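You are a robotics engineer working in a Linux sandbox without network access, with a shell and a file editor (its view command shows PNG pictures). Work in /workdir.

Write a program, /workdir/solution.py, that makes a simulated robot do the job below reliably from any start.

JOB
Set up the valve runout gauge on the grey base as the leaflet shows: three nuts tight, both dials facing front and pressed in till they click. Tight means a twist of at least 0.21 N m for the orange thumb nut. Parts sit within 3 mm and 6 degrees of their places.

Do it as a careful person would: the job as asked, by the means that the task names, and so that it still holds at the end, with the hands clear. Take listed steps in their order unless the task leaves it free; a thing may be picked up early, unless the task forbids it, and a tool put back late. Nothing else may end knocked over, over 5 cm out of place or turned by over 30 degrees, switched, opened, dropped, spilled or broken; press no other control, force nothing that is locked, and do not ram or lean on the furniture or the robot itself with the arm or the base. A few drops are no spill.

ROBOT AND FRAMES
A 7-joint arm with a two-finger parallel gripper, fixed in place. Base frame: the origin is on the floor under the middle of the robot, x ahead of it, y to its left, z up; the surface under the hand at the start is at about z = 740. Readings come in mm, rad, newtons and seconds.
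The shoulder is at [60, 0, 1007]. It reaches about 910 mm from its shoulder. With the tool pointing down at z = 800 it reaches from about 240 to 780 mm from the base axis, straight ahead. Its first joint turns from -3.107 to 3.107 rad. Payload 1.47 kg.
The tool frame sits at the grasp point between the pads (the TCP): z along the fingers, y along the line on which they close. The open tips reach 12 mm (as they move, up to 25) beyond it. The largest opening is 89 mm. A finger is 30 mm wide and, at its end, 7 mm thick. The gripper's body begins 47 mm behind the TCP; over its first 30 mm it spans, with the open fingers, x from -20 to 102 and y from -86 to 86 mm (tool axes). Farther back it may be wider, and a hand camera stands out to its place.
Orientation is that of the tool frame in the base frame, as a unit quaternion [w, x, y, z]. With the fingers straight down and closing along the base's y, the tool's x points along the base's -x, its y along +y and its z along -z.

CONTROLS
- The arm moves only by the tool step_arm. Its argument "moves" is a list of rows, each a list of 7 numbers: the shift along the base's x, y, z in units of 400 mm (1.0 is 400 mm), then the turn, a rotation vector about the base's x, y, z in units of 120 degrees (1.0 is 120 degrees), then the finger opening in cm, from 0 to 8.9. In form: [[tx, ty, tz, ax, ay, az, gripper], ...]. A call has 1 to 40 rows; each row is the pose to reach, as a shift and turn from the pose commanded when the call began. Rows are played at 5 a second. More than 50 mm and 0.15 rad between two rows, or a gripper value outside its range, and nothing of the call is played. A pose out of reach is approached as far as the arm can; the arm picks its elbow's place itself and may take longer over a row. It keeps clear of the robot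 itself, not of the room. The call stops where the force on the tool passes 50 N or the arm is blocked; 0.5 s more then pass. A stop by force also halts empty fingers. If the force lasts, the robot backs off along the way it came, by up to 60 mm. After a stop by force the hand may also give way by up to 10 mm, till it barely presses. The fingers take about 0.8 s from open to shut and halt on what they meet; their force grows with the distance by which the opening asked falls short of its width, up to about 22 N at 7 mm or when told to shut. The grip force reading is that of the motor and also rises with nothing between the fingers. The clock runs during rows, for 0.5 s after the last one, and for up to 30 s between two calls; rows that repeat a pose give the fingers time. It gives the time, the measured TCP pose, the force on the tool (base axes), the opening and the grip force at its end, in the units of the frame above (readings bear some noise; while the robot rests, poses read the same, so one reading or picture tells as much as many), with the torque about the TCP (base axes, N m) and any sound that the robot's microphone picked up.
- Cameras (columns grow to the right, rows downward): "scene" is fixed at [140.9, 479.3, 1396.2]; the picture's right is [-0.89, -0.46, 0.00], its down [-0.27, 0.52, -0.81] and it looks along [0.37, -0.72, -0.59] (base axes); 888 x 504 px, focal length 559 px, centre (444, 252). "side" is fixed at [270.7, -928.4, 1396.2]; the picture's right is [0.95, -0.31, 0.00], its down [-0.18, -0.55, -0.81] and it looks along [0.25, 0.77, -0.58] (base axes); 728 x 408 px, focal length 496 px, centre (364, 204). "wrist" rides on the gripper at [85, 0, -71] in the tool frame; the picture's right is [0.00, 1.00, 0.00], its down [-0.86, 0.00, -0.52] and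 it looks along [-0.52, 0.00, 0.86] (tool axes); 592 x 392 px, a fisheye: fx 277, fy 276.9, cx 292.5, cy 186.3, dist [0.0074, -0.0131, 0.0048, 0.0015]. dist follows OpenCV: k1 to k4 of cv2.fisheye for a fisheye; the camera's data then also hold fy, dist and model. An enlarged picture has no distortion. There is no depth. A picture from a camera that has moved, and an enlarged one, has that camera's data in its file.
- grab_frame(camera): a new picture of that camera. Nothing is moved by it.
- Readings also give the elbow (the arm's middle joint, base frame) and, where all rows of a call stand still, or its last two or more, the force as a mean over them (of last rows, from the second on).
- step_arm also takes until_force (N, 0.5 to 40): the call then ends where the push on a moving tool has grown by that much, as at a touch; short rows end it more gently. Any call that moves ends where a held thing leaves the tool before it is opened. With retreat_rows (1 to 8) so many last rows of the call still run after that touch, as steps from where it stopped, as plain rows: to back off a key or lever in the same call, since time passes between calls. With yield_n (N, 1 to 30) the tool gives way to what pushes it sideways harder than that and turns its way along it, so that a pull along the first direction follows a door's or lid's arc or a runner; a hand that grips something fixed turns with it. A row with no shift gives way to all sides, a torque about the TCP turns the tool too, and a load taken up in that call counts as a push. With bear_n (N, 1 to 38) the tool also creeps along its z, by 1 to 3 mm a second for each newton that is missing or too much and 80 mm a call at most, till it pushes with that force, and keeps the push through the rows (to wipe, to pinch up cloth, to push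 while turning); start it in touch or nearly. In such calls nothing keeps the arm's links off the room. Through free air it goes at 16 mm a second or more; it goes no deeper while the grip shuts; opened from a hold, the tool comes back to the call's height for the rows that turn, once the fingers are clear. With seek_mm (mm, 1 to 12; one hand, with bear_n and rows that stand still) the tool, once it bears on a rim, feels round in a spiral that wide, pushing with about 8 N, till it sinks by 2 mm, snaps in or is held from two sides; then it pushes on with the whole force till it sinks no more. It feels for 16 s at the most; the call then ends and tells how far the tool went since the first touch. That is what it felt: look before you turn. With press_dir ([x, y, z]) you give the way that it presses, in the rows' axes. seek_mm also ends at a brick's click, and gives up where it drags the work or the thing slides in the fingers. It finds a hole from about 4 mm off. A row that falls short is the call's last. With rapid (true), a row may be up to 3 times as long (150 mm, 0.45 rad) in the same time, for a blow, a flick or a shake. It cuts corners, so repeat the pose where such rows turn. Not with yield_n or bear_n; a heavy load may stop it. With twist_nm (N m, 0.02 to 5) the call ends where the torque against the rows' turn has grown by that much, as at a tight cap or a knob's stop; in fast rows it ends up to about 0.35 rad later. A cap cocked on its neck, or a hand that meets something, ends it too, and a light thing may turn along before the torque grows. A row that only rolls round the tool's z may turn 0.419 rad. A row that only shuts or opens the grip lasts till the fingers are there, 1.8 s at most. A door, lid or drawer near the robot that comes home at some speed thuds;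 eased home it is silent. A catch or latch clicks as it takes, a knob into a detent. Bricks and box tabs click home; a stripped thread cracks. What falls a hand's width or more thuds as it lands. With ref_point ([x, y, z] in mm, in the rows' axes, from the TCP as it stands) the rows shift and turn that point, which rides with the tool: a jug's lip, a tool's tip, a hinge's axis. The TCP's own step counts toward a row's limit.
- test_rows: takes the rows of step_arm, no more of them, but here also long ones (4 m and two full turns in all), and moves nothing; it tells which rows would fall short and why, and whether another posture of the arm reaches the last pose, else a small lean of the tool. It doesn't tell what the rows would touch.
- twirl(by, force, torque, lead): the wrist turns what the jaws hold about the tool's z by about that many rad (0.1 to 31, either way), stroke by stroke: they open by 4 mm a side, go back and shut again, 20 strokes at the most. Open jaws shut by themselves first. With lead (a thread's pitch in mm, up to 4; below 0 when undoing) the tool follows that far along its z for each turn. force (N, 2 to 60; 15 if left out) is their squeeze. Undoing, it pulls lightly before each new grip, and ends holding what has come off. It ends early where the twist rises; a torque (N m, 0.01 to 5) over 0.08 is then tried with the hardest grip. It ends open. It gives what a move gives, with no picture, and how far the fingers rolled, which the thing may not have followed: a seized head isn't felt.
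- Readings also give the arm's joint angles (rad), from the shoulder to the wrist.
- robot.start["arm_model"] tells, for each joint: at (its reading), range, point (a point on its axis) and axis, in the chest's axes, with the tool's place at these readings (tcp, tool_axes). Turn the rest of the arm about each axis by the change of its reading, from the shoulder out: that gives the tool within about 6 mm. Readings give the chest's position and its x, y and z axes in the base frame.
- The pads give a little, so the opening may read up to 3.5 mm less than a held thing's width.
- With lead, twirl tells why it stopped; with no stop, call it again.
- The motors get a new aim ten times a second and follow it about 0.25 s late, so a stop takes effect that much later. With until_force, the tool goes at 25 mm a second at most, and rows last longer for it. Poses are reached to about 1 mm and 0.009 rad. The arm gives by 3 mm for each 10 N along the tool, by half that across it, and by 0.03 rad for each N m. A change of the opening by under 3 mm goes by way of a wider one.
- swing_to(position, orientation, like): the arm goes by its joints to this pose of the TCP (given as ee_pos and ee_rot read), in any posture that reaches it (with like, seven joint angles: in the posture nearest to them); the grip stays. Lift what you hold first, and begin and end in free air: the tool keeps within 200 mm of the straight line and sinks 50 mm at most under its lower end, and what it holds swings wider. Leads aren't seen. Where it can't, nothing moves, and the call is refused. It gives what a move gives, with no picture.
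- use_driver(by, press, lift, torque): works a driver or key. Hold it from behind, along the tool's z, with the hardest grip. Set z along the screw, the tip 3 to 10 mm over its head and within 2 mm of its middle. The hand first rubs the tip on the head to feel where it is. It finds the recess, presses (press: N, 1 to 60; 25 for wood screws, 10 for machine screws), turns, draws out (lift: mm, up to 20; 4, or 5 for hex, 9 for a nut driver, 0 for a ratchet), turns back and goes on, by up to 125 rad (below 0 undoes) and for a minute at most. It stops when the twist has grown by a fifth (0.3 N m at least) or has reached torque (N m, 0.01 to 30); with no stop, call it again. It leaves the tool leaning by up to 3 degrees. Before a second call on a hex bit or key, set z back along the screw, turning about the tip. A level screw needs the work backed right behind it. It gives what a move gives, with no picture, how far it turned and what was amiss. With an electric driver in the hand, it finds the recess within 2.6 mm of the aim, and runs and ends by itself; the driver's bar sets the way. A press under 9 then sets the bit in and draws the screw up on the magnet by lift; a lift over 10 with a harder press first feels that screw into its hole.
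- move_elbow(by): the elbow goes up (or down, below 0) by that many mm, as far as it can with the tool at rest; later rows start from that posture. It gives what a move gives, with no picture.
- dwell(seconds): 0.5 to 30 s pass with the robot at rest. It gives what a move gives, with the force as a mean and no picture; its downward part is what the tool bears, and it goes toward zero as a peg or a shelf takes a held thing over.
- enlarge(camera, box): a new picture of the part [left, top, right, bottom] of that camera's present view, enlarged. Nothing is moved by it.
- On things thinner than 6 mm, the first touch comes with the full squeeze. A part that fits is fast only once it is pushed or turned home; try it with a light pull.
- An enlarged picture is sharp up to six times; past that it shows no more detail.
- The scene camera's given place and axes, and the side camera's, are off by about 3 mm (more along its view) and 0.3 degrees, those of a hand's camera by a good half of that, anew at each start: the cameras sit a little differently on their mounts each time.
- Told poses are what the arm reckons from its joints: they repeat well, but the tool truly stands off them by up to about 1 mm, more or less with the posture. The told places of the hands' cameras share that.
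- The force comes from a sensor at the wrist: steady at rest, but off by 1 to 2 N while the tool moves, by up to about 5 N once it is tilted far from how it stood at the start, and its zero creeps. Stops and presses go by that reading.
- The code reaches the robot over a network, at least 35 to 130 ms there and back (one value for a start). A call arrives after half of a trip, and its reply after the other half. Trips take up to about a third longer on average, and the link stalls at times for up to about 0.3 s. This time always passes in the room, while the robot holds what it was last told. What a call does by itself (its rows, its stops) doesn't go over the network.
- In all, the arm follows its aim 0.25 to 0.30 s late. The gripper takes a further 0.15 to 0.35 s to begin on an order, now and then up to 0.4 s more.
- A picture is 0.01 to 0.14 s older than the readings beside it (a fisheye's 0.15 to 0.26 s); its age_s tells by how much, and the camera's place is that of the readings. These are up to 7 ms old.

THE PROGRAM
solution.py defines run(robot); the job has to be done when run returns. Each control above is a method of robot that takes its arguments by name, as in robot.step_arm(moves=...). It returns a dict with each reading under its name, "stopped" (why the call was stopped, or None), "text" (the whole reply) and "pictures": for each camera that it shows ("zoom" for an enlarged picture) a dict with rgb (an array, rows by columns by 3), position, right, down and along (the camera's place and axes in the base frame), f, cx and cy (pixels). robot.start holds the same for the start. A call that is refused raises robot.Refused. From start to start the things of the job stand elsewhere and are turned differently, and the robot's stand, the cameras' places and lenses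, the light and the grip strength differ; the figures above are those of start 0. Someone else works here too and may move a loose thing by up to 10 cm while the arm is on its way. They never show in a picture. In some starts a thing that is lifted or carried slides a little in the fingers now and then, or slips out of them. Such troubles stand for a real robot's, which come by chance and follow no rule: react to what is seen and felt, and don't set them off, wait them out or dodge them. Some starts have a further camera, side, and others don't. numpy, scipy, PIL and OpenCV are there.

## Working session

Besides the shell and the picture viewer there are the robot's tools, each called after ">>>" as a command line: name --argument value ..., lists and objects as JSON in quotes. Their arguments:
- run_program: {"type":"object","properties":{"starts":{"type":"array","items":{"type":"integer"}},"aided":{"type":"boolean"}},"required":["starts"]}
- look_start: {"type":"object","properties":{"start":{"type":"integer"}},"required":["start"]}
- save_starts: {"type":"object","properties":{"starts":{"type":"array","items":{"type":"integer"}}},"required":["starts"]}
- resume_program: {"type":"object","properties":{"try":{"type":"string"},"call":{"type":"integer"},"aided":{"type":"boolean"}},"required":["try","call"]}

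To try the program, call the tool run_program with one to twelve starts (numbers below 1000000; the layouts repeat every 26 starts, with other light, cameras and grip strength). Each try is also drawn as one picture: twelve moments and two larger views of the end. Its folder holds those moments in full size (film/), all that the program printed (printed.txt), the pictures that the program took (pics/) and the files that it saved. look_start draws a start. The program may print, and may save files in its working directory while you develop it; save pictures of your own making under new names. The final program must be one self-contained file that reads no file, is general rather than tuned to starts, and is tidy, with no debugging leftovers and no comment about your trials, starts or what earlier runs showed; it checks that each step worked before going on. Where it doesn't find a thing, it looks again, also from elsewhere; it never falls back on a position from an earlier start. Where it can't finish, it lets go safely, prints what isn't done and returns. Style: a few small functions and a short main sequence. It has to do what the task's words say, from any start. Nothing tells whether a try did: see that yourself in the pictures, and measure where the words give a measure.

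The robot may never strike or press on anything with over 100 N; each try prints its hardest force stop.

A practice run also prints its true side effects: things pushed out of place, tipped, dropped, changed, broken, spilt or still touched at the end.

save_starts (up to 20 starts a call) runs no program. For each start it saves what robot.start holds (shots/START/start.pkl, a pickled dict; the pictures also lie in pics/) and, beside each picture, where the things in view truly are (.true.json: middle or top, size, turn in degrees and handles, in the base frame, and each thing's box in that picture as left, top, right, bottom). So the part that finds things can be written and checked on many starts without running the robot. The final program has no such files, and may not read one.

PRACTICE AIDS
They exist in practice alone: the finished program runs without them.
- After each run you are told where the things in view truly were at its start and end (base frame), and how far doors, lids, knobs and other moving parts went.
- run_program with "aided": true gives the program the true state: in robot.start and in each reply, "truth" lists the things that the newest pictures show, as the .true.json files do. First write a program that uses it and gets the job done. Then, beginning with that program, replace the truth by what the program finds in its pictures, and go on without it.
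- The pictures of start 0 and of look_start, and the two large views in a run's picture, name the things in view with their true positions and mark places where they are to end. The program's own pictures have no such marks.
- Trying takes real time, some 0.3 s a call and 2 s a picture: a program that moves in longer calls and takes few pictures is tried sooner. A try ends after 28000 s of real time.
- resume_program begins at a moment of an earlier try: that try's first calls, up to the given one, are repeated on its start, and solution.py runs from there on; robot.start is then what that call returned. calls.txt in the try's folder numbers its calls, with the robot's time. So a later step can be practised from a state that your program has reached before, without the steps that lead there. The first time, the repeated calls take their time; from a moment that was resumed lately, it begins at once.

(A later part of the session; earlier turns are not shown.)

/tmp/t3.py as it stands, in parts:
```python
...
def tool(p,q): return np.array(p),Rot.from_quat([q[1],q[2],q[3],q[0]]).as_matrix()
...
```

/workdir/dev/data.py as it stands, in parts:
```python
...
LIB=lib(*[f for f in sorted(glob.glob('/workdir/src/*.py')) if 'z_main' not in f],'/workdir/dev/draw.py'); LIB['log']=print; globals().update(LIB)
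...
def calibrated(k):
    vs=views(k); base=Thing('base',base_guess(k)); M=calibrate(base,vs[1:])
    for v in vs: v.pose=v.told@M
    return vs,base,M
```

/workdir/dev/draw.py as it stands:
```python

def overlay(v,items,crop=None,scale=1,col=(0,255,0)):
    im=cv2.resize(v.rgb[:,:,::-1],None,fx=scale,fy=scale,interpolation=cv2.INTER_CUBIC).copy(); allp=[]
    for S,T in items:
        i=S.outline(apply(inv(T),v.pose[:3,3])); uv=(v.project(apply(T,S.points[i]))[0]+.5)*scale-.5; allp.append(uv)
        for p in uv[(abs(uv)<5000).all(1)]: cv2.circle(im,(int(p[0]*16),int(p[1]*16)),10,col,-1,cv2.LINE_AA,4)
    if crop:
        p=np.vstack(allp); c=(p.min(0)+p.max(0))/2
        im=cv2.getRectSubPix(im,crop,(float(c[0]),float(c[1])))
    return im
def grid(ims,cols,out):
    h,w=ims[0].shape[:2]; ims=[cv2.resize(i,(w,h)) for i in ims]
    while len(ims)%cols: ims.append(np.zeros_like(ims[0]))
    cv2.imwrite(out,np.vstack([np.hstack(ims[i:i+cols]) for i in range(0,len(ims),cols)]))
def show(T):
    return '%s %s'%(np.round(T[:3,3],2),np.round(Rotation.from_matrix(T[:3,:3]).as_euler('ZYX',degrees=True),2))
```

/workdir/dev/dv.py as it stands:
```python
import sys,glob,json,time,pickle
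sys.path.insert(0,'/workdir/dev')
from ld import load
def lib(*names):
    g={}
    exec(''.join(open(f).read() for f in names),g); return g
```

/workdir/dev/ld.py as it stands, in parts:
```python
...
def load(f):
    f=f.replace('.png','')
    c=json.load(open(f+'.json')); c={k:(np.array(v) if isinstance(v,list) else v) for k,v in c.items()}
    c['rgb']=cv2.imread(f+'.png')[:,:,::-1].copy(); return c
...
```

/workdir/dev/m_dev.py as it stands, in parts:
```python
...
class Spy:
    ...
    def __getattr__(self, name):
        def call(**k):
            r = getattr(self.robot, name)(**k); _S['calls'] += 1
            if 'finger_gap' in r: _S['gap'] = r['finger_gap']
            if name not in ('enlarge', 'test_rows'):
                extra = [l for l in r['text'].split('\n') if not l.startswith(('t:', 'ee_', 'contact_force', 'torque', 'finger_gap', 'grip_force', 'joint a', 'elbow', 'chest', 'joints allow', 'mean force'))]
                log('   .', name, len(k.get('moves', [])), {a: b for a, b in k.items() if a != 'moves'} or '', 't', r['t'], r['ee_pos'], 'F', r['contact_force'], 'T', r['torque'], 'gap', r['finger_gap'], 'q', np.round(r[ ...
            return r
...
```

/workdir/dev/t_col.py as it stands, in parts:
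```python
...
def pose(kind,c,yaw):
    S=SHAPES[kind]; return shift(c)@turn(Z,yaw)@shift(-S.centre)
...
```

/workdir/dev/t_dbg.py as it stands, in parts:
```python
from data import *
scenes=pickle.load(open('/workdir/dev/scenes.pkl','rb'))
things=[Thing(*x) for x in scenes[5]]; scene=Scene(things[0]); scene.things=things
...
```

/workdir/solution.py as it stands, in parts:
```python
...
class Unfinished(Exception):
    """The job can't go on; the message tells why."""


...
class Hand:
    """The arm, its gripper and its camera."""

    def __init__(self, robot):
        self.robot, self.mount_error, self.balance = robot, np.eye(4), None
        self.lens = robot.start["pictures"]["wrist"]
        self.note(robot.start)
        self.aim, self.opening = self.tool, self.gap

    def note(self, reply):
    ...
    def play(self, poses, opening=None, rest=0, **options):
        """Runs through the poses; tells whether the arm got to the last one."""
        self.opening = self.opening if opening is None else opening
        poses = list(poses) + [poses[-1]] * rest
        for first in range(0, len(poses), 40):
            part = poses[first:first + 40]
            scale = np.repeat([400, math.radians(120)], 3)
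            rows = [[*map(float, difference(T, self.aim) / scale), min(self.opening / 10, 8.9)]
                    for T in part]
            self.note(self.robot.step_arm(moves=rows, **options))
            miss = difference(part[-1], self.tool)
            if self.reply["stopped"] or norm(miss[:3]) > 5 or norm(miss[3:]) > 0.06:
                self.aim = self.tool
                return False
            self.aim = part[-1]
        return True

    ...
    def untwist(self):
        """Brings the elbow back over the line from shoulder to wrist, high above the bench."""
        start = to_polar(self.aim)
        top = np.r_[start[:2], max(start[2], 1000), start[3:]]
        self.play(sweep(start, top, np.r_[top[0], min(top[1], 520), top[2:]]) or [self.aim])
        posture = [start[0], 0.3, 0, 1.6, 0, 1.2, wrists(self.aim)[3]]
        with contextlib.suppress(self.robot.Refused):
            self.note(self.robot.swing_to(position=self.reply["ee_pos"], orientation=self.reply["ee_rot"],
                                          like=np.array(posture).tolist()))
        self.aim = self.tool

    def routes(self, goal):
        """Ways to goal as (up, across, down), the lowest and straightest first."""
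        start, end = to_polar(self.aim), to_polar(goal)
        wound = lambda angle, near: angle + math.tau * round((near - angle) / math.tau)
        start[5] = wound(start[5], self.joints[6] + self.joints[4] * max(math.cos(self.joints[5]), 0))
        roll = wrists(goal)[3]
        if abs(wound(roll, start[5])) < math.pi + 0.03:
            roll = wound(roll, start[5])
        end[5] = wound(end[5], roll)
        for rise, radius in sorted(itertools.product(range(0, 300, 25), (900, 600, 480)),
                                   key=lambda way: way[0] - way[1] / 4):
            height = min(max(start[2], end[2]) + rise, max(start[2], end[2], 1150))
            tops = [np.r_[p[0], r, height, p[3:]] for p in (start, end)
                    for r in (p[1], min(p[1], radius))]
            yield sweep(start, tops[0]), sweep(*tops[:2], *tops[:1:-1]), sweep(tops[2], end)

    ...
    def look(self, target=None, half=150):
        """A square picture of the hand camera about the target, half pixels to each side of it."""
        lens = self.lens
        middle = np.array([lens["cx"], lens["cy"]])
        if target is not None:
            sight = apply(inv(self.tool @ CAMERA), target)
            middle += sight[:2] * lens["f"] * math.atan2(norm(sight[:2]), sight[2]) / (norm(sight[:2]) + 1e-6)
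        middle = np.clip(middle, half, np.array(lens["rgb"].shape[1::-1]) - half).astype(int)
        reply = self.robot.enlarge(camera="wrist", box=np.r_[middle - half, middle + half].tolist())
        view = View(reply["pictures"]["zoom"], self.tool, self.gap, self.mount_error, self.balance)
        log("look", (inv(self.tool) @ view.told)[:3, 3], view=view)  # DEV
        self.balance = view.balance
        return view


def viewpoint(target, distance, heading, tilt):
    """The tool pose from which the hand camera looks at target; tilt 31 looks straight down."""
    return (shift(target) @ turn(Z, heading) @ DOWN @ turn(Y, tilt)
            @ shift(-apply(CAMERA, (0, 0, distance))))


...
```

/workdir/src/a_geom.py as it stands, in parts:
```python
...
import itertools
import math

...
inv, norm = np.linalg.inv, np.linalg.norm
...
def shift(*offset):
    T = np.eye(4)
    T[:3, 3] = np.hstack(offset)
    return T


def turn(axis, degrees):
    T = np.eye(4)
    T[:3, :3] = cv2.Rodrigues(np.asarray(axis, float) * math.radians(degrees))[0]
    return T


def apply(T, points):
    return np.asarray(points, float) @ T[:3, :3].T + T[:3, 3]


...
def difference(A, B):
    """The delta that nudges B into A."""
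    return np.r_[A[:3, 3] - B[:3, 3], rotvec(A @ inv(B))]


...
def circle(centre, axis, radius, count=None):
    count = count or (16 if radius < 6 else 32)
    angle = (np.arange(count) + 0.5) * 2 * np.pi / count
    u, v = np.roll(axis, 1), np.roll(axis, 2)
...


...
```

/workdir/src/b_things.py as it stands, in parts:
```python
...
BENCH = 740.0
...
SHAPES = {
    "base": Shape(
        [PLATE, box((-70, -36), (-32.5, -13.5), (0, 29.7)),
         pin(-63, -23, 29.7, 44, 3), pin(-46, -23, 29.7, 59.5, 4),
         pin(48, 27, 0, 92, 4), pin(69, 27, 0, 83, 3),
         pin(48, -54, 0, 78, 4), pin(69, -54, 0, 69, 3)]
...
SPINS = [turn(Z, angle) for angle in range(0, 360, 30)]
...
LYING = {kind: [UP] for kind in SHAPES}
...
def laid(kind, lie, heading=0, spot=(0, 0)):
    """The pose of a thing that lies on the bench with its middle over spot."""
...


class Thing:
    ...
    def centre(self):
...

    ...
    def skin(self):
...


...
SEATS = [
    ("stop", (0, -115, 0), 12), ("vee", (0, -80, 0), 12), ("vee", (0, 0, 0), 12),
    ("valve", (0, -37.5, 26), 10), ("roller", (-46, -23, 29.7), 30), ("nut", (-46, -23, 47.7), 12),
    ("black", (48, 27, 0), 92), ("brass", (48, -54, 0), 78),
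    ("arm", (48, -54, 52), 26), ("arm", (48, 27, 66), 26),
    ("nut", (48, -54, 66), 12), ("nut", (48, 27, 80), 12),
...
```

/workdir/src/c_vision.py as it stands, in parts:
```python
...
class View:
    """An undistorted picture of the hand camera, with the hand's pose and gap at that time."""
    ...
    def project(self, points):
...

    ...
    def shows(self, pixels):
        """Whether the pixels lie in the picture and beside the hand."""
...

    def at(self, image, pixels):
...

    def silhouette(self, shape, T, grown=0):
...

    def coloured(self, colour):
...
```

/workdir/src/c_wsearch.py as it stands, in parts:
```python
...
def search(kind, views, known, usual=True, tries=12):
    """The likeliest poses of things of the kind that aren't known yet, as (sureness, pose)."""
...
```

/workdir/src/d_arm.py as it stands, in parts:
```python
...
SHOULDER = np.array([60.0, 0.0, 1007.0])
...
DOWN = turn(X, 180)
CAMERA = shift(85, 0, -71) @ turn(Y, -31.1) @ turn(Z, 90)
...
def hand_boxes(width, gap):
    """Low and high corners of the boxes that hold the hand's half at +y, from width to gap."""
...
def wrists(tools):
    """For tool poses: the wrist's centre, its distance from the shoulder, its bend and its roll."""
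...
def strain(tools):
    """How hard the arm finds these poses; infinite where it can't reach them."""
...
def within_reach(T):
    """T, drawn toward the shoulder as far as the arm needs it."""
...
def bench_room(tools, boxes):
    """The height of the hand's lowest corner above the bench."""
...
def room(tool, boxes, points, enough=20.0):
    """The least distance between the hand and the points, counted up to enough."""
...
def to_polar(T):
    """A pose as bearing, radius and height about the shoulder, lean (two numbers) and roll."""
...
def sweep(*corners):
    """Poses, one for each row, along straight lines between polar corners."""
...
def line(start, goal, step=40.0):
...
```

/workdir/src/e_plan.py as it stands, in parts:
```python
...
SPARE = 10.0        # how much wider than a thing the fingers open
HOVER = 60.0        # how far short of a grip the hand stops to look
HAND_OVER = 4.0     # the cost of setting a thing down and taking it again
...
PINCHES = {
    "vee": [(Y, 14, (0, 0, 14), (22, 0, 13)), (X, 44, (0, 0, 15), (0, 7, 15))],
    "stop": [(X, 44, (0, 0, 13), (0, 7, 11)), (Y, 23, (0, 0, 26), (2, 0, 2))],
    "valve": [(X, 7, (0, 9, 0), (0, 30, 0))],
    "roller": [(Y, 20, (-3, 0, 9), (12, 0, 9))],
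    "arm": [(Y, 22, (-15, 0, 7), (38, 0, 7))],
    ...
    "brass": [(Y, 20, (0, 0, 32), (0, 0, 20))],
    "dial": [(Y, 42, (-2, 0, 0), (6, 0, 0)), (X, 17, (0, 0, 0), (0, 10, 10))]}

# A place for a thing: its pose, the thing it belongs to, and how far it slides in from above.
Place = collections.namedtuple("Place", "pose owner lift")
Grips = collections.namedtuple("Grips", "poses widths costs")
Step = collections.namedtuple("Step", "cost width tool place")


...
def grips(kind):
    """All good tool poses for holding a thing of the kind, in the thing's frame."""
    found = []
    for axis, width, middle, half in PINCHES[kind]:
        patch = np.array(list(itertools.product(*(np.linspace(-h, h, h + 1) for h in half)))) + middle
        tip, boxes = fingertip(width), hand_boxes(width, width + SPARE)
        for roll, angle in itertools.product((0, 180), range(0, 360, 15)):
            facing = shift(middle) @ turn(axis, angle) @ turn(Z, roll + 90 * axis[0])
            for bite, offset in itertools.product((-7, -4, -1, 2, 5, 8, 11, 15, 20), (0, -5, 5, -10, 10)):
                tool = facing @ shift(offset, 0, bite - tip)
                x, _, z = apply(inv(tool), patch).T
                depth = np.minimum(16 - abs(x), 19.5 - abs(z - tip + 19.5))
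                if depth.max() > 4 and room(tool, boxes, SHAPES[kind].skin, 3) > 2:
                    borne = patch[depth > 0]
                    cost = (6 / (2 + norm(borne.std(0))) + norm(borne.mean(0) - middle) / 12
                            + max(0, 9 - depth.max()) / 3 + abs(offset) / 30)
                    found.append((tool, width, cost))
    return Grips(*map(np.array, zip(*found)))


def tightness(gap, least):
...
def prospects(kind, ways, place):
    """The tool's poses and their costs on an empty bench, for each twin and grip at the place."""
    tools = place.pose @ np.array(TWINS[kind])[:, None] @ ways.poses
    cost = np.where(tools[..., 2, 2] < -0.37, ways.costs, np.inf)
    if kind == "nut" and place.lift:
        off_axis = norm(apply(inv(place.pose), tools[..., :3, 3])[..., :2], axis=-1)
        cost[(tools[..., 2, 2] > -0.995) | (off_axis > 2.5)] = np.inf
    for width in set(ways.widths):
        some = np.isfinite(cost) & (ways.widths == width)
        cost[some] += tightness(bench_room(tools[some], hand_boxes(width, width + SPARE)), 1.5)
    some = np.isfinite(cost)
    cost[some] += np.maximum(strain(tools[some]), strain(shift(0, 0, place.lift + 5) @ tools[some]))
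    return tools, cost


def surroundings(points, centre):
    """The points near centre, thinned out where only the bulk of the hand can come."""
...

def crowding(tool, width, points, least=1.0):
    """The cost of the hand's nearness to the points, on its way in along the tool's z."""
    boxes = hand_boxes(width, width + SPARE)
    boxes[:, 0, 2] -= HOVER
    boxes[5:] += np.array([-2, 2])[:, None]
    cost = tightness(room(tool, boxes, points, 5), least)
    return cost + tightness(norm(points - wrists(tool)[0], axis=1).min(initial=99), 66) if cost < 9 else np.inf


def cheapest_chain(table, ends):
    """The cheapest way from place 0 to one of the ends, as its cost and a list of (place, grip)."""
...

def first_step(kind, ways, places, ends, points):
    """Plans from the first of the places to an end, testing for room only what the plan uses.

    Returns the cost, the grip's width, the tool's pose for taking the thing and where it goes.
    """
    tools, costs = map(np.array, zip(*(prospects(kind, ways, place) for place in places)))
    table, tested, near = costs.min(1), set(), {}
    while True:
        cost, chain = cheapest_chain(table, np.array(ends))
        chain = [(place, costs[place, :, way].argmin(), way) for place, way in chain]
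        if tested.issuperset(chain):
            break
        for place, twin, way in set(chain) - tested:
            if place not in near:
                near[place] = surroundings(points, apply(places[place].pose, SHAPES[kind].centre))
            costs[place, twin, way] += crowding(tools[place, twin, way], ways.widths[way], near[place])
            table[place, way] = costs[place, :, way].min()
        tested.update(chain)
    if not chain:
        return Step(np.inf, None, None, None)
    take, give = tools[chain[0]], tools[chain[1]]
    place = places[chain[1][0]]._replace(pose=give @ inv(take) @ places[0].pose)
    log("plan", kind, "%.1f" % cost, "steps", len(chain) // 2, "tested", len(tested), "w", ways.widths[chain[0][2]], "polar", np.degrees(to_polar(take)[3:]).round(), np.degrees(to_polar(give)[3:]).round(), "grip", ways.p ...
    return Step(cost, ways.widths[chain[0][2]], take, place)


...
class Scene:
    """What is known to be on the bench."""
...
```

>>> resume_program --try "012_start4" --call 231

```text
start 4: the program ran to its end; ended at 841 s after 6 calls; force stops 0; side effects: runout nut2 is still touched; picture: runs/014_start4/film.png
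truly, at the start (base frame, mm): blue vee block middle [506.0, 23.0, 755.0], turned -106.0 degrees; blue vee block middle [367.0, 34.0, 755.0], turned 72.0 degrees; red end stop middle [452.0, -55.0, 759.0], turned 93.0 degrees; master valve middle [851.0, 175.0, 751.0], turned 14.0 degrees; yellow roller arm middle [603.0, 119.0, 751.0], turned 10.0 degrees; tall black spacer middle [451.0, 18.0, 773.0], turned -60.0 degrees; green dial arm middle [524.0, -185.0, 747.0], turned -89.0 degrees; short brass spacer middle [611.0, 28.0, 766.0], turned -38.0 degrees; green dial arm middle [508.0, 169.0, 747.0], turned -51.0 degrees; dial indicator middle [539.0, -84.0, 749.0], turned 53.0 degrees; dial indicator middle [419.0, -143.0, 749.0], turned -146.0 degrees; orange thumb nut middle [722.0, -253.0, 748.0], turned -66.0 degrees; orange thumb nut middle [655.0, -321.0, 748.0], turned -24.0 degrees; orange thumb nut middle [728.0, -354.0, 748.0], turned 90.0 degrees; dial holder middle [498.0, -325.0, 763.0], turned -90.0 degrees
truly, at the end (base frame, mm): blue vee block middle [678.0, -156.0, 771.0], turned 90.0 degrees; blue vee block middle [678.0, -76.0, 771.0], turned 90.0 degrees; red end stop middle [678.0, -191.0, 775.0], turned 90.0 degrees; master valve middle [678.0, -114.0, 782.0], turned -90.0 degrees; yellow roller arm middle [648.0, -98.0, 797.0], turned -90.0 degrees; tall black spacer middle [726.0, -49.0, 789.0], turned -149.0 degrees; green dial arm middle [712.0, -130.0, 815.0], turned -91.0 degrees; short brass spacer middle [726.0, -130.0, 782.0], turned 83.0 degrees; green dial arm middle [711.0, -49.0, 829.0], turned -91.0 degrees; dial indicator middle [539.0, -84.0, 749.0], turned 53.0 degrees; dial indicator middle [419.0, -143.0, 749.0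], turned -146.0 degrees; orange thumb nut middle [632.0, -99.0, 812.0], turned -89.0 degrees; orange thumb nut middle [726.0, -130.0, 830.0], turned -36.0 degrees; orange thumb nut middle [732.0, -43.0, 852.0], turned -49.0 degrees; leaflet middle [875.0, -150.0, 873.0], turned -91.0 degrees; valve rest middle [703.0, 90.0, 753.0], turned -90.0 degrees
ll
    _install(hand, scene, kind, seat); _save(hand, scene)
    ~~~~~~~~^^^^^^^^^^^^^^^^^^^^^^^^^
  File "solution.py", line 1110, in install
    raise Unfinished('test')
<run_path>.Unfinished: test
```

```bash
cd /workdir; grep '   \. ' runs/014_start4/log.txt | cut -c1-400; cd dev; python3 - <<'E'
from data import *
fs=sorted(glob.glob('/workdir/runs/014_start4/pics/*zoom.png'))[-3:]
grid([cv2.resize(cv2.imread(f),(300,300)) for f in fs],3,'/tmp/a.png')
E
```

```text
207    . twirl 0 {'by': 3.1, 'force': 15, 'torque': 0.3, 'lead': 1.25} t 801.00 [723.8, -48.9, 876.7] F [-0.3, 0.7, 0.2] T [-0.1, -0.09, 0.01] gap 42.10 q [ 0.2  0.9 -0.6  1.1  0.4  1.3  2.8] fingers rolled: 3.107 strokes: 2
209    . twirl 0 {'by': 3.1, 'force': 15, 'torque': 0.3, 'lead': 1.25} t 824.90 [727.1, -48.6, 878.1] F [-0.3, 0.6, 0.1] T [-0.08, -0.08, 0.0] gap 43.60 q [ 0.2  0.9 -0.5  1.1  0.4  1.3  2.8] fingers rolled: 3.107 strokes: 3
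211    . twirl 0 {'by': 3.1, 'force': 15, 'torque': 0.3, 'lead': 1.25} t 841.10 [730.4, -46.2, 882.4] F [0.6, 1.3, 1.2] T [-0.06, -0.14, 0.02] gap 18.70 q [ 0.   0.8 -0.2  1.1  0.1  1.3  0.8] fingers rolled: 0.0 strokes: 0 stopped: the grip shut on nothing
```

View /tmp/a.png

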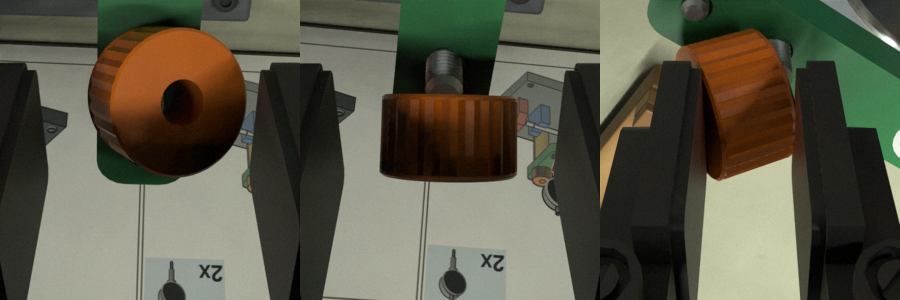

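```bash
cd /workdir
cd dev && cat > t_clut.py <<'E'
from data import *
scenes=pickle.load(open('/workdir/dev/scenes.pkl','rb'))
BARE, TAPE = ((33, 80), (0.1, 0.34), (0.3, 9)), ((38, 56), (0.3, 1), (0.62, 9))
def find_clutter(scene, views):
    middle = scene.base.centre[1]
    cells = np.moveaxis(np.mgrid[310:930:7, middle - 520:middle + 520:7, BENCH + 5:BENCH + 110:8], 0, -1)
    free, strange = np.zeros((2, *cells.shape[:3]), bool)
    for view in views:
        pixels = view.project(cells)[0]
        shown, bare = view.shows(pixels), view.coloured(BARE) | view.coloured(TAPE)
        bare = cv2.morphologyEx(bare.astype(np.uint8), cv2.MORPH_OPEN, np.ones((5, 5))) > 0
        known = np.any([view.silhouette(thing.shape, thing.pose, 4) for thing in scene.things], axis=0)
        free |= shown & view.at(bare, pixels)
        strange |= shown & ~view.at(bare | known, pixels)
    filled = strange & ~free
    filled[..., 0] = cv2.morphologyEx(filled[..., 0].astype(np.uint8), cv2.MORPH_OPEN, np.ones((2, 2)))
    points = cells[np.logical_and.accumulate(filled, axis=2)]
    return points[cKDTree(scene.points()[:, :2]).query(points[:, :2])[0] > 9]
ims=[]
for k in map(int,sys.argv[1:]):
    vs,base,M=calibrated(k); things=[Thing(*x) for x in scenes[k]]; scene=Scene(things[0]); scene.things=things
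    t=time.time(); c=find_clutter(scene,vs); print(k,len(c),round(time.time()-t,1))
    y0=base.pose[1,3]; W,H=550,330
    # top-down mosaic
    uu,vv=np.meshgrid(np.arange(W),np.arange(H)); P=np.stack([930-vv*2.,y0+520-uu*2.,np.full(uu.shape,740.)],-1)
    im=np.zeros((H,W,3),np.uint8)
    for v in vs[:7]:
        px=v.project(P)[0]; ok=v.shows(px); im[ok]=v.at(v.rgb,px)[ok][:,::-1]
    for p in c[np.argsort(c[:,2])]:
        h=(p[2]-740)/110; cv2.circle(im,(int((y0+520-p[1])/2),int((930-p[0])/2)),1,(int(255*(1-h)),0,int(255*h)) ,-1)
    cv2.putText(im,str(k),(5,20),0,0.7,(255,255,255),2); ims.append(im)
grid(ims,3,'/tmp/a.png')
E
python3 t_clut.py 0 1 2 5 7 8 10 11 12
```

```text
0 468 0.2
1 814 0.2
2 879 0.2
5 302 0.2
7 267 0.2
8 319 0.2
10 548 0.2
11 643 0.2
12 185 0.2
```

View /tmp/a.png

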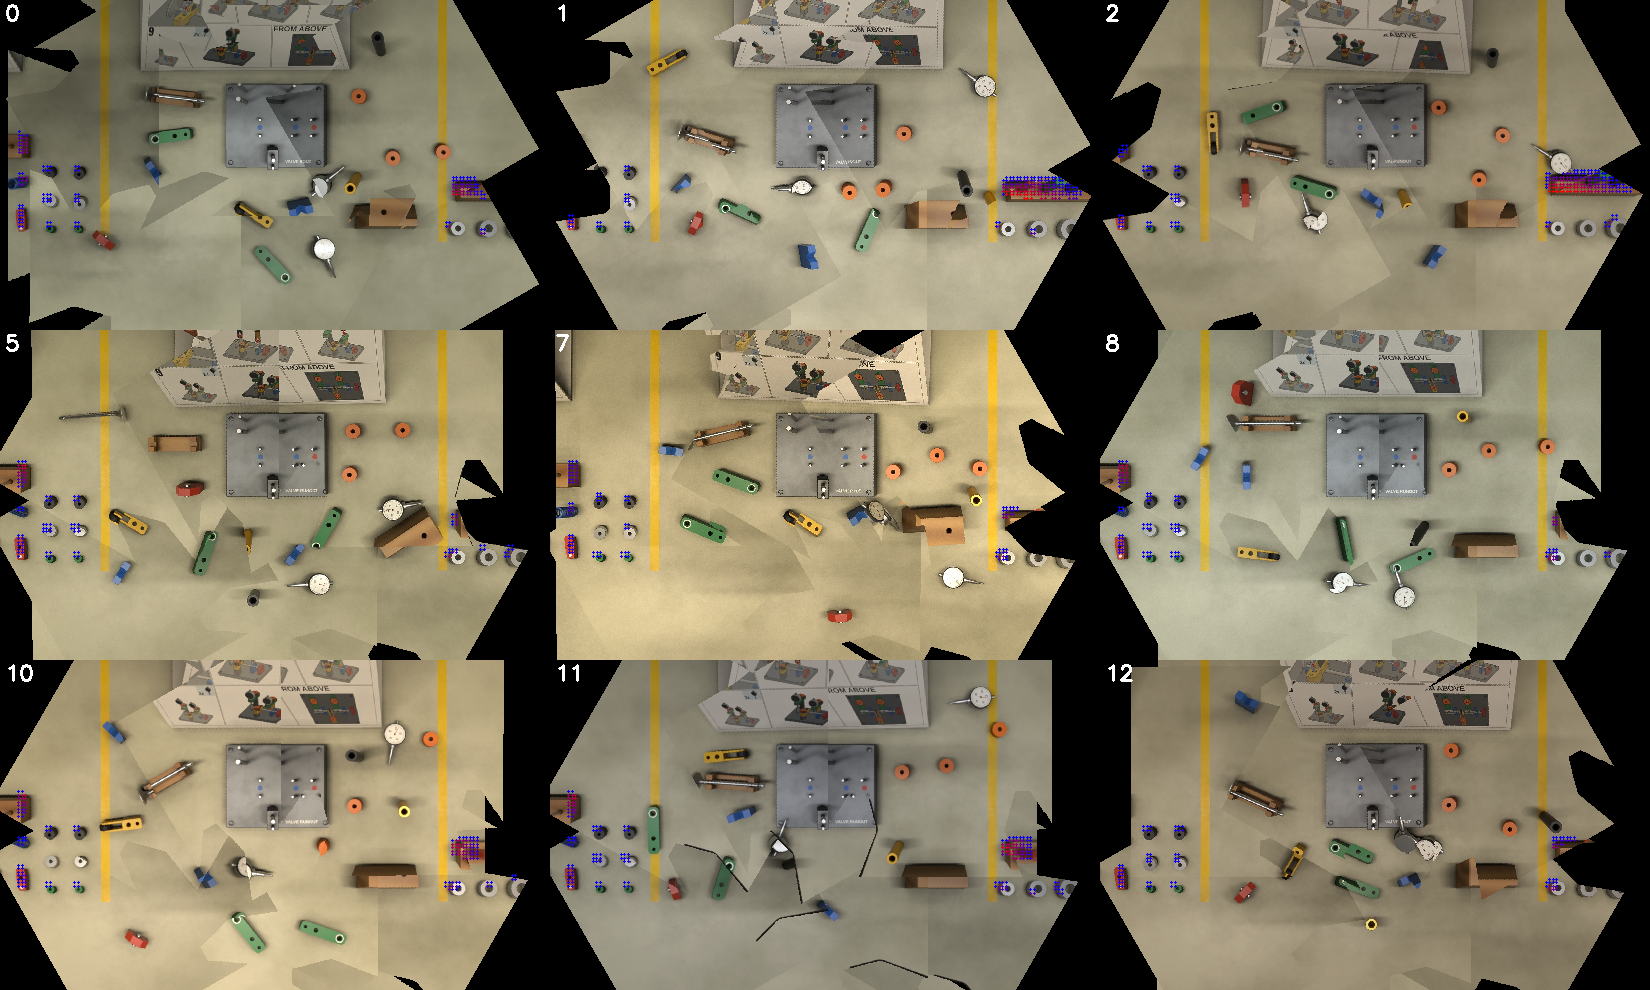

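```bash
cd /workdir && cat > src/f_hand.py <<'E'


# ---------------------------------------------------------------- moving and looking

class Unfinished(Exception):
    """The job can't go on; the message tells why."""


class Mishap(Exception):
    """A step went wrong and may be tried again."""


# A held thing, its pose in the tool's frame and its width between the pads.
Load = collections.namedtuple("Load", "thing pose width")


class Hand:
    """The arm, its gripper and its camera."""

    def __init__(self, robot):
        self.robot, self.lens = robot, robot.start["pictures"]["wrist"]
        self.mount_error, self.balance, self.load, self.clicked = np.eye(4), None, None, False
        self.note(robot.start)
        self.opening = self.gap

    def note(self, reply):
        self.reply, self.gap = reply, reply["finger_gap"]
        self.joints, self.force = np.array(reply["joint angles"]), np.array(reply["contact_force"])
        self.tool = shift(reply["ee_pos"])
        self.tool[:3, :3] = Rotation.from_quat(np.roll(reply["ee_rot"], -1)).as_matrix()
        self.clicked |= bool(re.search("heard:.*(snap|click)", reply["text"]))
        if self.load and self.gap < self.load.width * 0.75 - 2:
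            self.load = None
            raise Mishap("it slipped out of the fingers")

    def play(self, poses, rest=0, **options):
        """Runs through the poses; tells whether the arm got to the last one."""
        poses = list(poses) or [self.tool]
        poses += poses[-1:] * rest
        scale = np.repeat([400, math.radians(120)], 3)
        for first in range(0, len(poses), 40):
            part = poses[first:first + 40]
            rows = [[*map(float, difference(T, self.tool) / scale), min(float(self.opening) / 10, 8.9)]
                    for T in part]
            self.note(self.robot.step_arm(moves=rows, **options))
            miss = difference(part[-1], self.tool)
            if self.reply["stopped"] or norm(miss[:3]) > 5 or norm(miss[3:]) > 0.06:
                return False
        return True

    def move(self, goal, step=40.0, **options):
        return self.play(line(self.tool, goal, step), **options)

    def grip(self, opening):
        self.opening, self.load = opening, None
        self.play([], rest=2)

    def untwist(self):
        """Brings the elbow back over the line from shoulder to wrist, high above the bench."""
        start = to_polar(self.tool)
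        top = np.r_[start[:2], max(start[2], 1000), start[3:]]
        self.play(sweep(start, top, np.r_[top[0], min(top[1], 520), top[2:]]))
        posture = np.array([start[0], 0.3, 0, 1.6, 0, 1.2, wrists(self.tool)[3]])
        with contextlib.suppress(self.robot.Refused):
            self.note(self.robot.swing_to(position=self.reply["ee_pos"],
                                          orientation=self.reply["ee_rot"], like=posture.tolist()))

    def routes(self, goal):
        """Ways to goal as (up, across, down), the lowest and straightest first."""
        start, end = to_polar(self.tool), to_polar(goal)
        wound = lambda angle, near: angle + math.tau * round((near - angle) / math.tau)
        start[5] = wound(start[5], self.joints[6] + self.joints[4] * max(math.cos(self.joints[5]), 0))
        roll = wrists(goal)[3]
        if abs(wound(roll, start[5])) < math.pi + 0.03:
            roll = wound(roll, start[5])
        end[5] = wound(end[5], roll)
        for rise, radius in sorted(itertools.product(range(0, 300, 25), (900, 600, 480)),
                                   key=lambda way: way[0] - way[1] / 4):
            height = min(max(start[2], end[2]) + rise, max(start[2], end[2], 1150))
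            tops = [np.r_[p[0], r, height, p[3:]] for p in (start, end)
                    for r in (p[1], min(p[1], radius))]
            yield sweep(start, tops[0]), sweep(*tops[:2], *tops[:1:-1]), sweep(tops[2], end)

    def bulk(self, opening):
        """Boxes that hold the hand and its load while the fingers go to the opening."""
        gaps = sorted((self.gap, self.gap if self.load else opening))
        boxes = np.vstack([hand_boxes(0, gaps[1]), hand_boxes(0, gaps[0])[:4]])
        if self.load:
            corners = apply(self.load.pose, self.load.thing.shape.vertices)
            corners = np.vstack([corners, corners * (1, -1, 1)])
            boxes = np.vstack([boxes, [(corners.min(0), corners.max(0))]])
        return boxes

    def travel(self, goal, points, opening=0):
        """Takes the hand to goal over everything on the bench; tells whether it got there."""
        for again in (False, True):
            if again or abs(self.joints[2]) > (1.5 if self.load else 0.8):
                self.untwist()
            boxes = self.bulk(opening)
            up, across, down = next(
                (route for route in self.routes(goal)
                 if all(bench_room(T, boxes) > 15 and room(T, boxes, points) > 15 for T in route[1])),
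                ([], [], []))
            if len(up) > 1 or up and up[0][2, 3] > self.tool[2, 3] + 2:
                self.play(up)
            self.opening = opening
            if self.play(across + across[-1:] + down, rest=4) and norm(difference(goal, self.tool)[:3]) < 30:
                return True
        return False

    def look(self, target=None, half=150):
        """A square picture of the hand camera about the target, half pixels to each side of it."""
        middle = np.array([self.lens["cx"], self.lens["cy"]])
        if target is not None:
            sight = apply(inv(self.tool @ CAMERA), target)
            aside = norm(sight[:2]) + 1e-6
            middle += sight[:2] / aside * self.lens["f"] * math.atan2(aside, sight[2])
        middle = np.clip(middle, half, np.array(self.lens["rgb"].shape[1::-1]) - half).astype(int)
        reply = self.robot.enlarge(camera="wrist", box=np.r_[middle - half, middle + half].tolist())
        view = View(reply["pictures"]["zoom"], self.tool, self.gap, self.mount_error, self.balance)
        log("look", view=view)  # DEV
        self.balance = view.balance
        return view


def viewpoint(target, distance, heading, tilt):
    """The tool pose from which the hand camera looks at target; tilt 31 looks straight down."""
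    return (shift(target) @ turn(Z, heading) @ DOWN @ turn(Y, tilt)
            @ shift(-apply(CAMERA, (0, 0, distance))))


def best_viewpoint(target, distance, inner):
    """An easy pose for a look at target from above, with the wrist toward the spot inner."""
    tilts, headings = np.mgrid[31:0:-10, 0:360:30].reshape(2, -1)
    tools = np.array([viewpoint(target, distance, h, t) for h, t in zip(headings, tilts)])
    wrist, far = wrists(tools)[:2]
    cost = np.minimum(strain(tools), far / 50) + (31 - tilts) / 12 + norm(wrist[:, :2] - inner, axis=1) / 150
    return within_reach(tools[cost.argmin()])
E
sed -i 's/^import math$/import math\nimport re/' src/a_geom.py
python3 - <<'E'
p='src/e_plan.py'; s=open(p).read()
s=s.replace('''    "roller": [(Y, 20, (-3, 0, 9), (12, 0, 9))],''','''    "roller": [(Y, 20, (-3, 0, 9), (12, 0, 9)), (X, 82, (16, 0, 11), (0, 1, 1))],''')
s=s.replace('''    "dial": [(Y, 42, (-2, 0, 0), (6, 0, 0)), (X, 17, (0, 0, 0), (0, 10, 10))]}
''','''    "dial": [(Y, 42, (-2, 0, 0), (6, 0, 0)), (X, 17, (0, 0, 0), (0, 10, 10))]}
ROUND_THE_BEZEL = [turn(X, angle) for angle in (15, -15, 30, -30, 45, -45)]
''')
s=s.replace('''# A place for a thing: its pose, the thing it belongs to, and how far it slides in from above.
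Place = collections.namedtuple("Place", "pose owner lift")
Grips = collections.namedtuple("Grips", "poses widths costs")
Step = collections.namedtuple("Step", "cost width tool place")
''','''# A place for a thing: its pose, the thing that bears it, how far it slides in from above,
# and whether it is the thing's seat in the gauge.
Place = collections.namedtuple("Place", "pose owner lift final", defaults=(None, 0, False))
# Tool poses in a thing's frame, with the thing's width, the fingers' opening and a cost for each.
Grips = collections.namedtuple("Grips", "poses widths openings costs")
# One carry: the tool's pose for taking the thing, the thing's pose in the hand, and where it goes.
Step = collections.namedtuple("Step", "cost thing tool held width opening place")
''')
s=s.replace('''                    found.append((tool, width, cost))
    return''','''                    found.append((tool, width, min(width + SPARE, 89), cost + 4 * (width > 70)))
    if kind == "dial":
        found += [(spin @ tool, 42, opening, cost + 0.6) for tool, width, opening, cost in found
                  for spin in ROUND_THE_BEZEL if width == 42 and cost < 2.2
                  and room(spin @ tool, hand_boxes(width, opening), SHAPES[kind].skin, 3) > 2]
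    return''')
s=s.replace('''    for width in set(ways.widths):
        some = np.isfinite(cost) & (ways.widths == width)
        cost[some] += tightness(bench_room(tools[some], hand_boxes(width, width + SPARE)), 1.5)''','''    for width, opening in set(zip(ways.widths, ways.openings)):
        some = np.isfinite(cost) & (ways.widths == width)
        cost[some] += tightness(bench_room(tools[some], hand_boxes(width, opening)), 1.5)''')
s=s.replace('''def crowding(tool, width, points, least=1.0):''','''def crowding(tool, width, opening, points):''').replace('''    boxes = hand_boxes(width, width + SPARE)
    boxes[:, 0, 2] -= HOVER''','''    boxes = hand_boxes(width, opening)
    boxes[:, 0, 2] -= HOVER''').replace("room(tool, boxes, points, 5), least)","room(tool, boxes, points, 5), 1.0)")
a=s.index('def first_step')
s=s[:a]+'''def first_step(thing, ways, places, ends, points):
    """Plans from the first of the places to an end, testing for room only what the plan uses."""
    tools, costs = map(np.array, zip(*(prospects(thing.kind, ways, place) for place in places)))
    table, tested, near = costs.min(1), set(), {}
    while True:
        cost, chain = cheapest_chain(table, np.array(ends))
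        chain = [(place, costs[place, :, way].argmin(), way) for place, way in chain]
        if tested.issuperset(chain):
            break
        for place, twin, way in set(chain) - tested:
            if place not in near:
                near[place] = surroundings(points, apply(places[place].pose, thing.shape.centre))
            costs[place, twin, way] += crowding(
                tools[place, twin, way], ways.widths[way], ways.openings[way], near[place])
            table[place, way] = costs[place, :, way].min()
        tested.update(chain)
    if not chain:
        return None
    take, give, way = tools[chain[0]], tools[chain[1]], chain[0][2]
    held = inv(take) @ places[0].pose
    log("plan", thing.kind, cost, "steps", len(chain) // 2, "tested", len(tested), "w", ways.widths[way], ways.openings[way], "polar", np.degrees(to_polar(take)[3:]).round(), np.degrees(to_polar(give)[3:]).round(), "grip", ways.poses[way][:3, 3].round())  # DEV
    return Step(cost, thing, take, held, ways.widths[way], ways.openings[way],
                places[chain[1][0]]._replace(pose=give @ held))


def free_spot(thing, scene):
    """A spot of the bench that is easy to reach and far from everything but the thing."""
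    spots = np.mgrid[380:640:10, -280:281:10].reshape(2, -1).T + (0, scene.base.centre[1])
    free = np.minimum(cKDTree(scene.points(thing)[:, :2]).query(spots)[0], 120)
    return spots[np.argmax(free - abs(norm(spots - SHOULDER[:2], axis=1) - 450) / 6)]


def resting_places(thing, scene):
    """Places where the thing may be set down for a while: on the free bench, or in the holder."""
    spot, others = free_spot(thing, scene), cKDTree(scene.points(thing))
    lies = LYING[thing.kind][:1 if thing.kind == "valve" else 3 if thing.kind in ("arm", "roller") else 2]
    poses = [shift(spot, 0) @ T for lie in lies for T in headings(thing.kind, laid(thing.kind, lie), 12)]
    places = [Place(T) for T in poses if others.query(apply(T, thing.shape.skin[::9]))[0].min() > 8]
    for holder in scene.of_kind("holder") if thing.kind == "dial" else ():
        for hole in (holder.pose @ shift(0, y, 71) for y in (-34, 34)):
            if all(norm(other.centre - hole[:3, 3]) > 40 for other in scene.others(thing, holder)):
                places += [Place(hole @ spin, holder, 36) for spin in SPINS]
    return places


def plan_to_seat(thing, seat, scene):
    """The first step of the easiest way to the seat, with changes of grip if they are needed."""
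    ways, points, places = grips(thing.kind), scene.points(thing), [Place(thing.pose), seat]
    step = first_step(thing, ways, places, [False, True], points)
    if step and step.cost < 2 * HAND_OVER + 4:
        return step
    places += resting_places(thing, scene)
    return first_step(thing, ways, places, [place is seat for place in places], points)


def plan_aside(thing, scene, ways, skew=0):
    """A step to a resting place. With a skew, the fingers come askew and turn it as they shut."""
    pose = shift(thing.centre) @ turn(Z, skew) @ shift(-thing.centre) @ thing.pose
    angle = math.radians(abs(skew))
    ways = ways._replace(openings=np.minimum(ways.openings / math.cos(angle) + 32 * math.tan(angle), 89))
    places = [Place(pose)] + resting_places(thing, scene)
    points = scene.points() if skew else scene.points(thing)
    return first_step(thing, ways, places, [place is not places[0] for place in places], points)


def next_step(kind, seat, scene):
    """Brings a part nearer to the seat, or out of a tight spot, or takes away what is in its way."""
    parts = [thing for thing in scene.of_kind(kind) if not thing.seated]
    steps = [step for step in (plan_to_seat(thing, seat, scene) for thing in parts) if step]
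    if steps:
        return min(steps, key=lambda step: step.cost)
    neighbours = [thing for thing in scene.others(*parts) if thing.kind in PINCHES and not thing.seated
                  and any(cKDTree(part.skin).query(thing.skin)[0].min() < 25 for part in parts)]
    ways_out = ([(thing, 0) for thing in neighbours]
                + list(itertools.product(parts + neighbours, (20, -20, 35, -35, 50, -50))))
    for thing, skew in ways_out:
        if step := plan_aside(thing, scene, grips(thing.kind), skew):
            return step
    raise Mishap("the fingers can't get at it")


class Scene:
    """What is known to be on the bench, and where things were looked for in vain."""

    def __init__(self, base):
        self.base, self.things, self.clutter, self.misses = base, [base], np.zeros((0, 3)), []

    def of_kind(self, kind):
        return [thing for thing in self.things if thing.kind == kind]

    def others(self, *left_out):
        return [thing for thing in self.things if thing not in left_out]

    def points(self, *left_out):
        return np.vstack([self.clutter] + [thing.skin for thing in self.others(*left_out)])

    def doubts(self, thing):
        """How often a close look failed to find such a thing at its place."""
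        return sum(miss.kind == thing.kind and norm(miss.centre - thing.centre) < 6 for miss in self.misses)
'''
open(p,'w').write(s)
E
cat > dev/t_plan.py <<'E'
from data import *
scenes=pickle.load(open('/workdir/dev/scenes.pkl','rb'))
verbose=len(sys.argv)==2
def log(*a):
    if verbose: print('   ',*a)
LIB['log']=log
for k in map(int,sys.argv[1:]):
    things=[Thing(*x) for x in scenes[k]]; scene=Scene(things[0]); scene.things=things; t0=time.time(); out=f'{k}: '
    for kind,at,lift in SEATS:
        seat=Place(scene.base.pose@shift(at),scene.base,lift,True); out+=kind
        for n in range(5):
            t=time.time()
            try: p=next_step(kind,seat,scene)
            except Mishap: out+=' NONE'; p=None; break
            thing=p.thing; thing.pose=p.place.pose
            out+=' '+('' if thing.kind==kind else thing.kind)+'%.0f'%(p.cost-4)+('' if p.place.final else 'H' if p.place.owner else 'P')+('skew' if p.opening>p.width+10.5 else '')+('(%.0fs)'%(time.time()-t) if time.time()-t>8 else '')
            if p.place.final: break
        if p is None: thing=[t for t in scene.of_kind(kind) if not t.seated][0]
        thing.pose=seat.pose; thing.seated=True; out+='|'
    print(out,round(time.time()-t0),flush=True)
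E
cd dev; python3 - <<'E'
from data import *
for k in PINCHES: t=time.time(); print(k,len(grips(k).poses),round(time.time()-t,1),end='; ')
E
(python3 t_plan.py 0 1 2 3 4 5 6 & python3 t_plan.py 7 8 9 10 11 12; wait)
```

```text
vee 4204 0.6; stop 3308 0.6; valve 1021 0.3; roller 2932 0.8; arm 1568 0.4; nut 1506 0.2; black 1518 0.5; brass 1656 0.4; dial 8106 2.5; 0: stop 2|vee 2|vee 1|valve 2|roller 2|nut 4|black 7|brass 4|arm 2|arm 2|nut 13P 4|nut 13P 3|dial 7|dial 15H 1| 10
7: stop 2|vee 2|vee 1|valve 2|roller 2|nut 3|black 4|brass 4|arm 2|arm 2|nut 4|nut 11P 3|dial 4|dial 14H 1| 12
1: stop 2|vee 2|vee 2|valve 2|roller 15|nut 3|black 4|brass 4|arm 2|arm 3|nut 3|nut 3|dial 9|dial 12| 4
8: stop 5|vee 2|vee 2|valve 3|roller 2|nut 3|black 4|brass 4|arm 2|arm 3|nut 3|nut 11P 3|dial 7|dial 10| 4
2: stop 2|vee 2|vee 2|valve 2|roller 2|nut 3|black 4|brass 3|arm 2|arm 3|nut 3|nut 3|dial 8|dial 8| 2
9: stop 2|vee 2|vee 1|valve 2|roller 2|nut 3|black 4|brass 3|arm 2|arm 3|nut 3|nut 4|dial 7|dial 7| 3
3: stop 2|vee 2|vee 1|valve 3|roller 2|nut 3|black 4|brass 4|arm 2|arm 3|nut 11P 3|nut 12P 3|dial 7|dial 8| 4
10: stop 2|vee 2|vee 8|valve 2|roller 2|nut 3|black 4|brass 3|arm 2|arm 3|nut 3|nut 12P 3|dial 7|dial 16P 7| 4
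4: stop 2|vee 2|vee 2|valve 13P 3|roller 2|nut 3|black 4|brass 4|arm 2|arm 2|nut 4|nut 12P 3|dial 7|dial 7| 3
11: stop 2|vee 2|vee 2|valve 2|roller 11P 2|nut 3|black 4|brass 3|arm 2|arm 2|nut 3|nut 12P 3|dial 7|dial 19P 7| 3
5: stop 2|vee 2|vee 1|valve 17P 3|roller 2|nut 3|black 4|brass 3|arm 2|arm 2|nut 3|nut 11P 3|dial 7|dial 11| 4
12: stop 2|vee 2|vee 12|valve 2|roller 2|nut 3|black 4|brass 3|arm 2|arm 2|nut 3|nut 4|dial 8|dial 16H 1| 4
6: stop 2|vee 2|vee 2|valve 2|roller 2|nut 3|black 4|brass 3|arm 2|arm 2|nut 3|nut 3|dial 7|dial 9| 3
```

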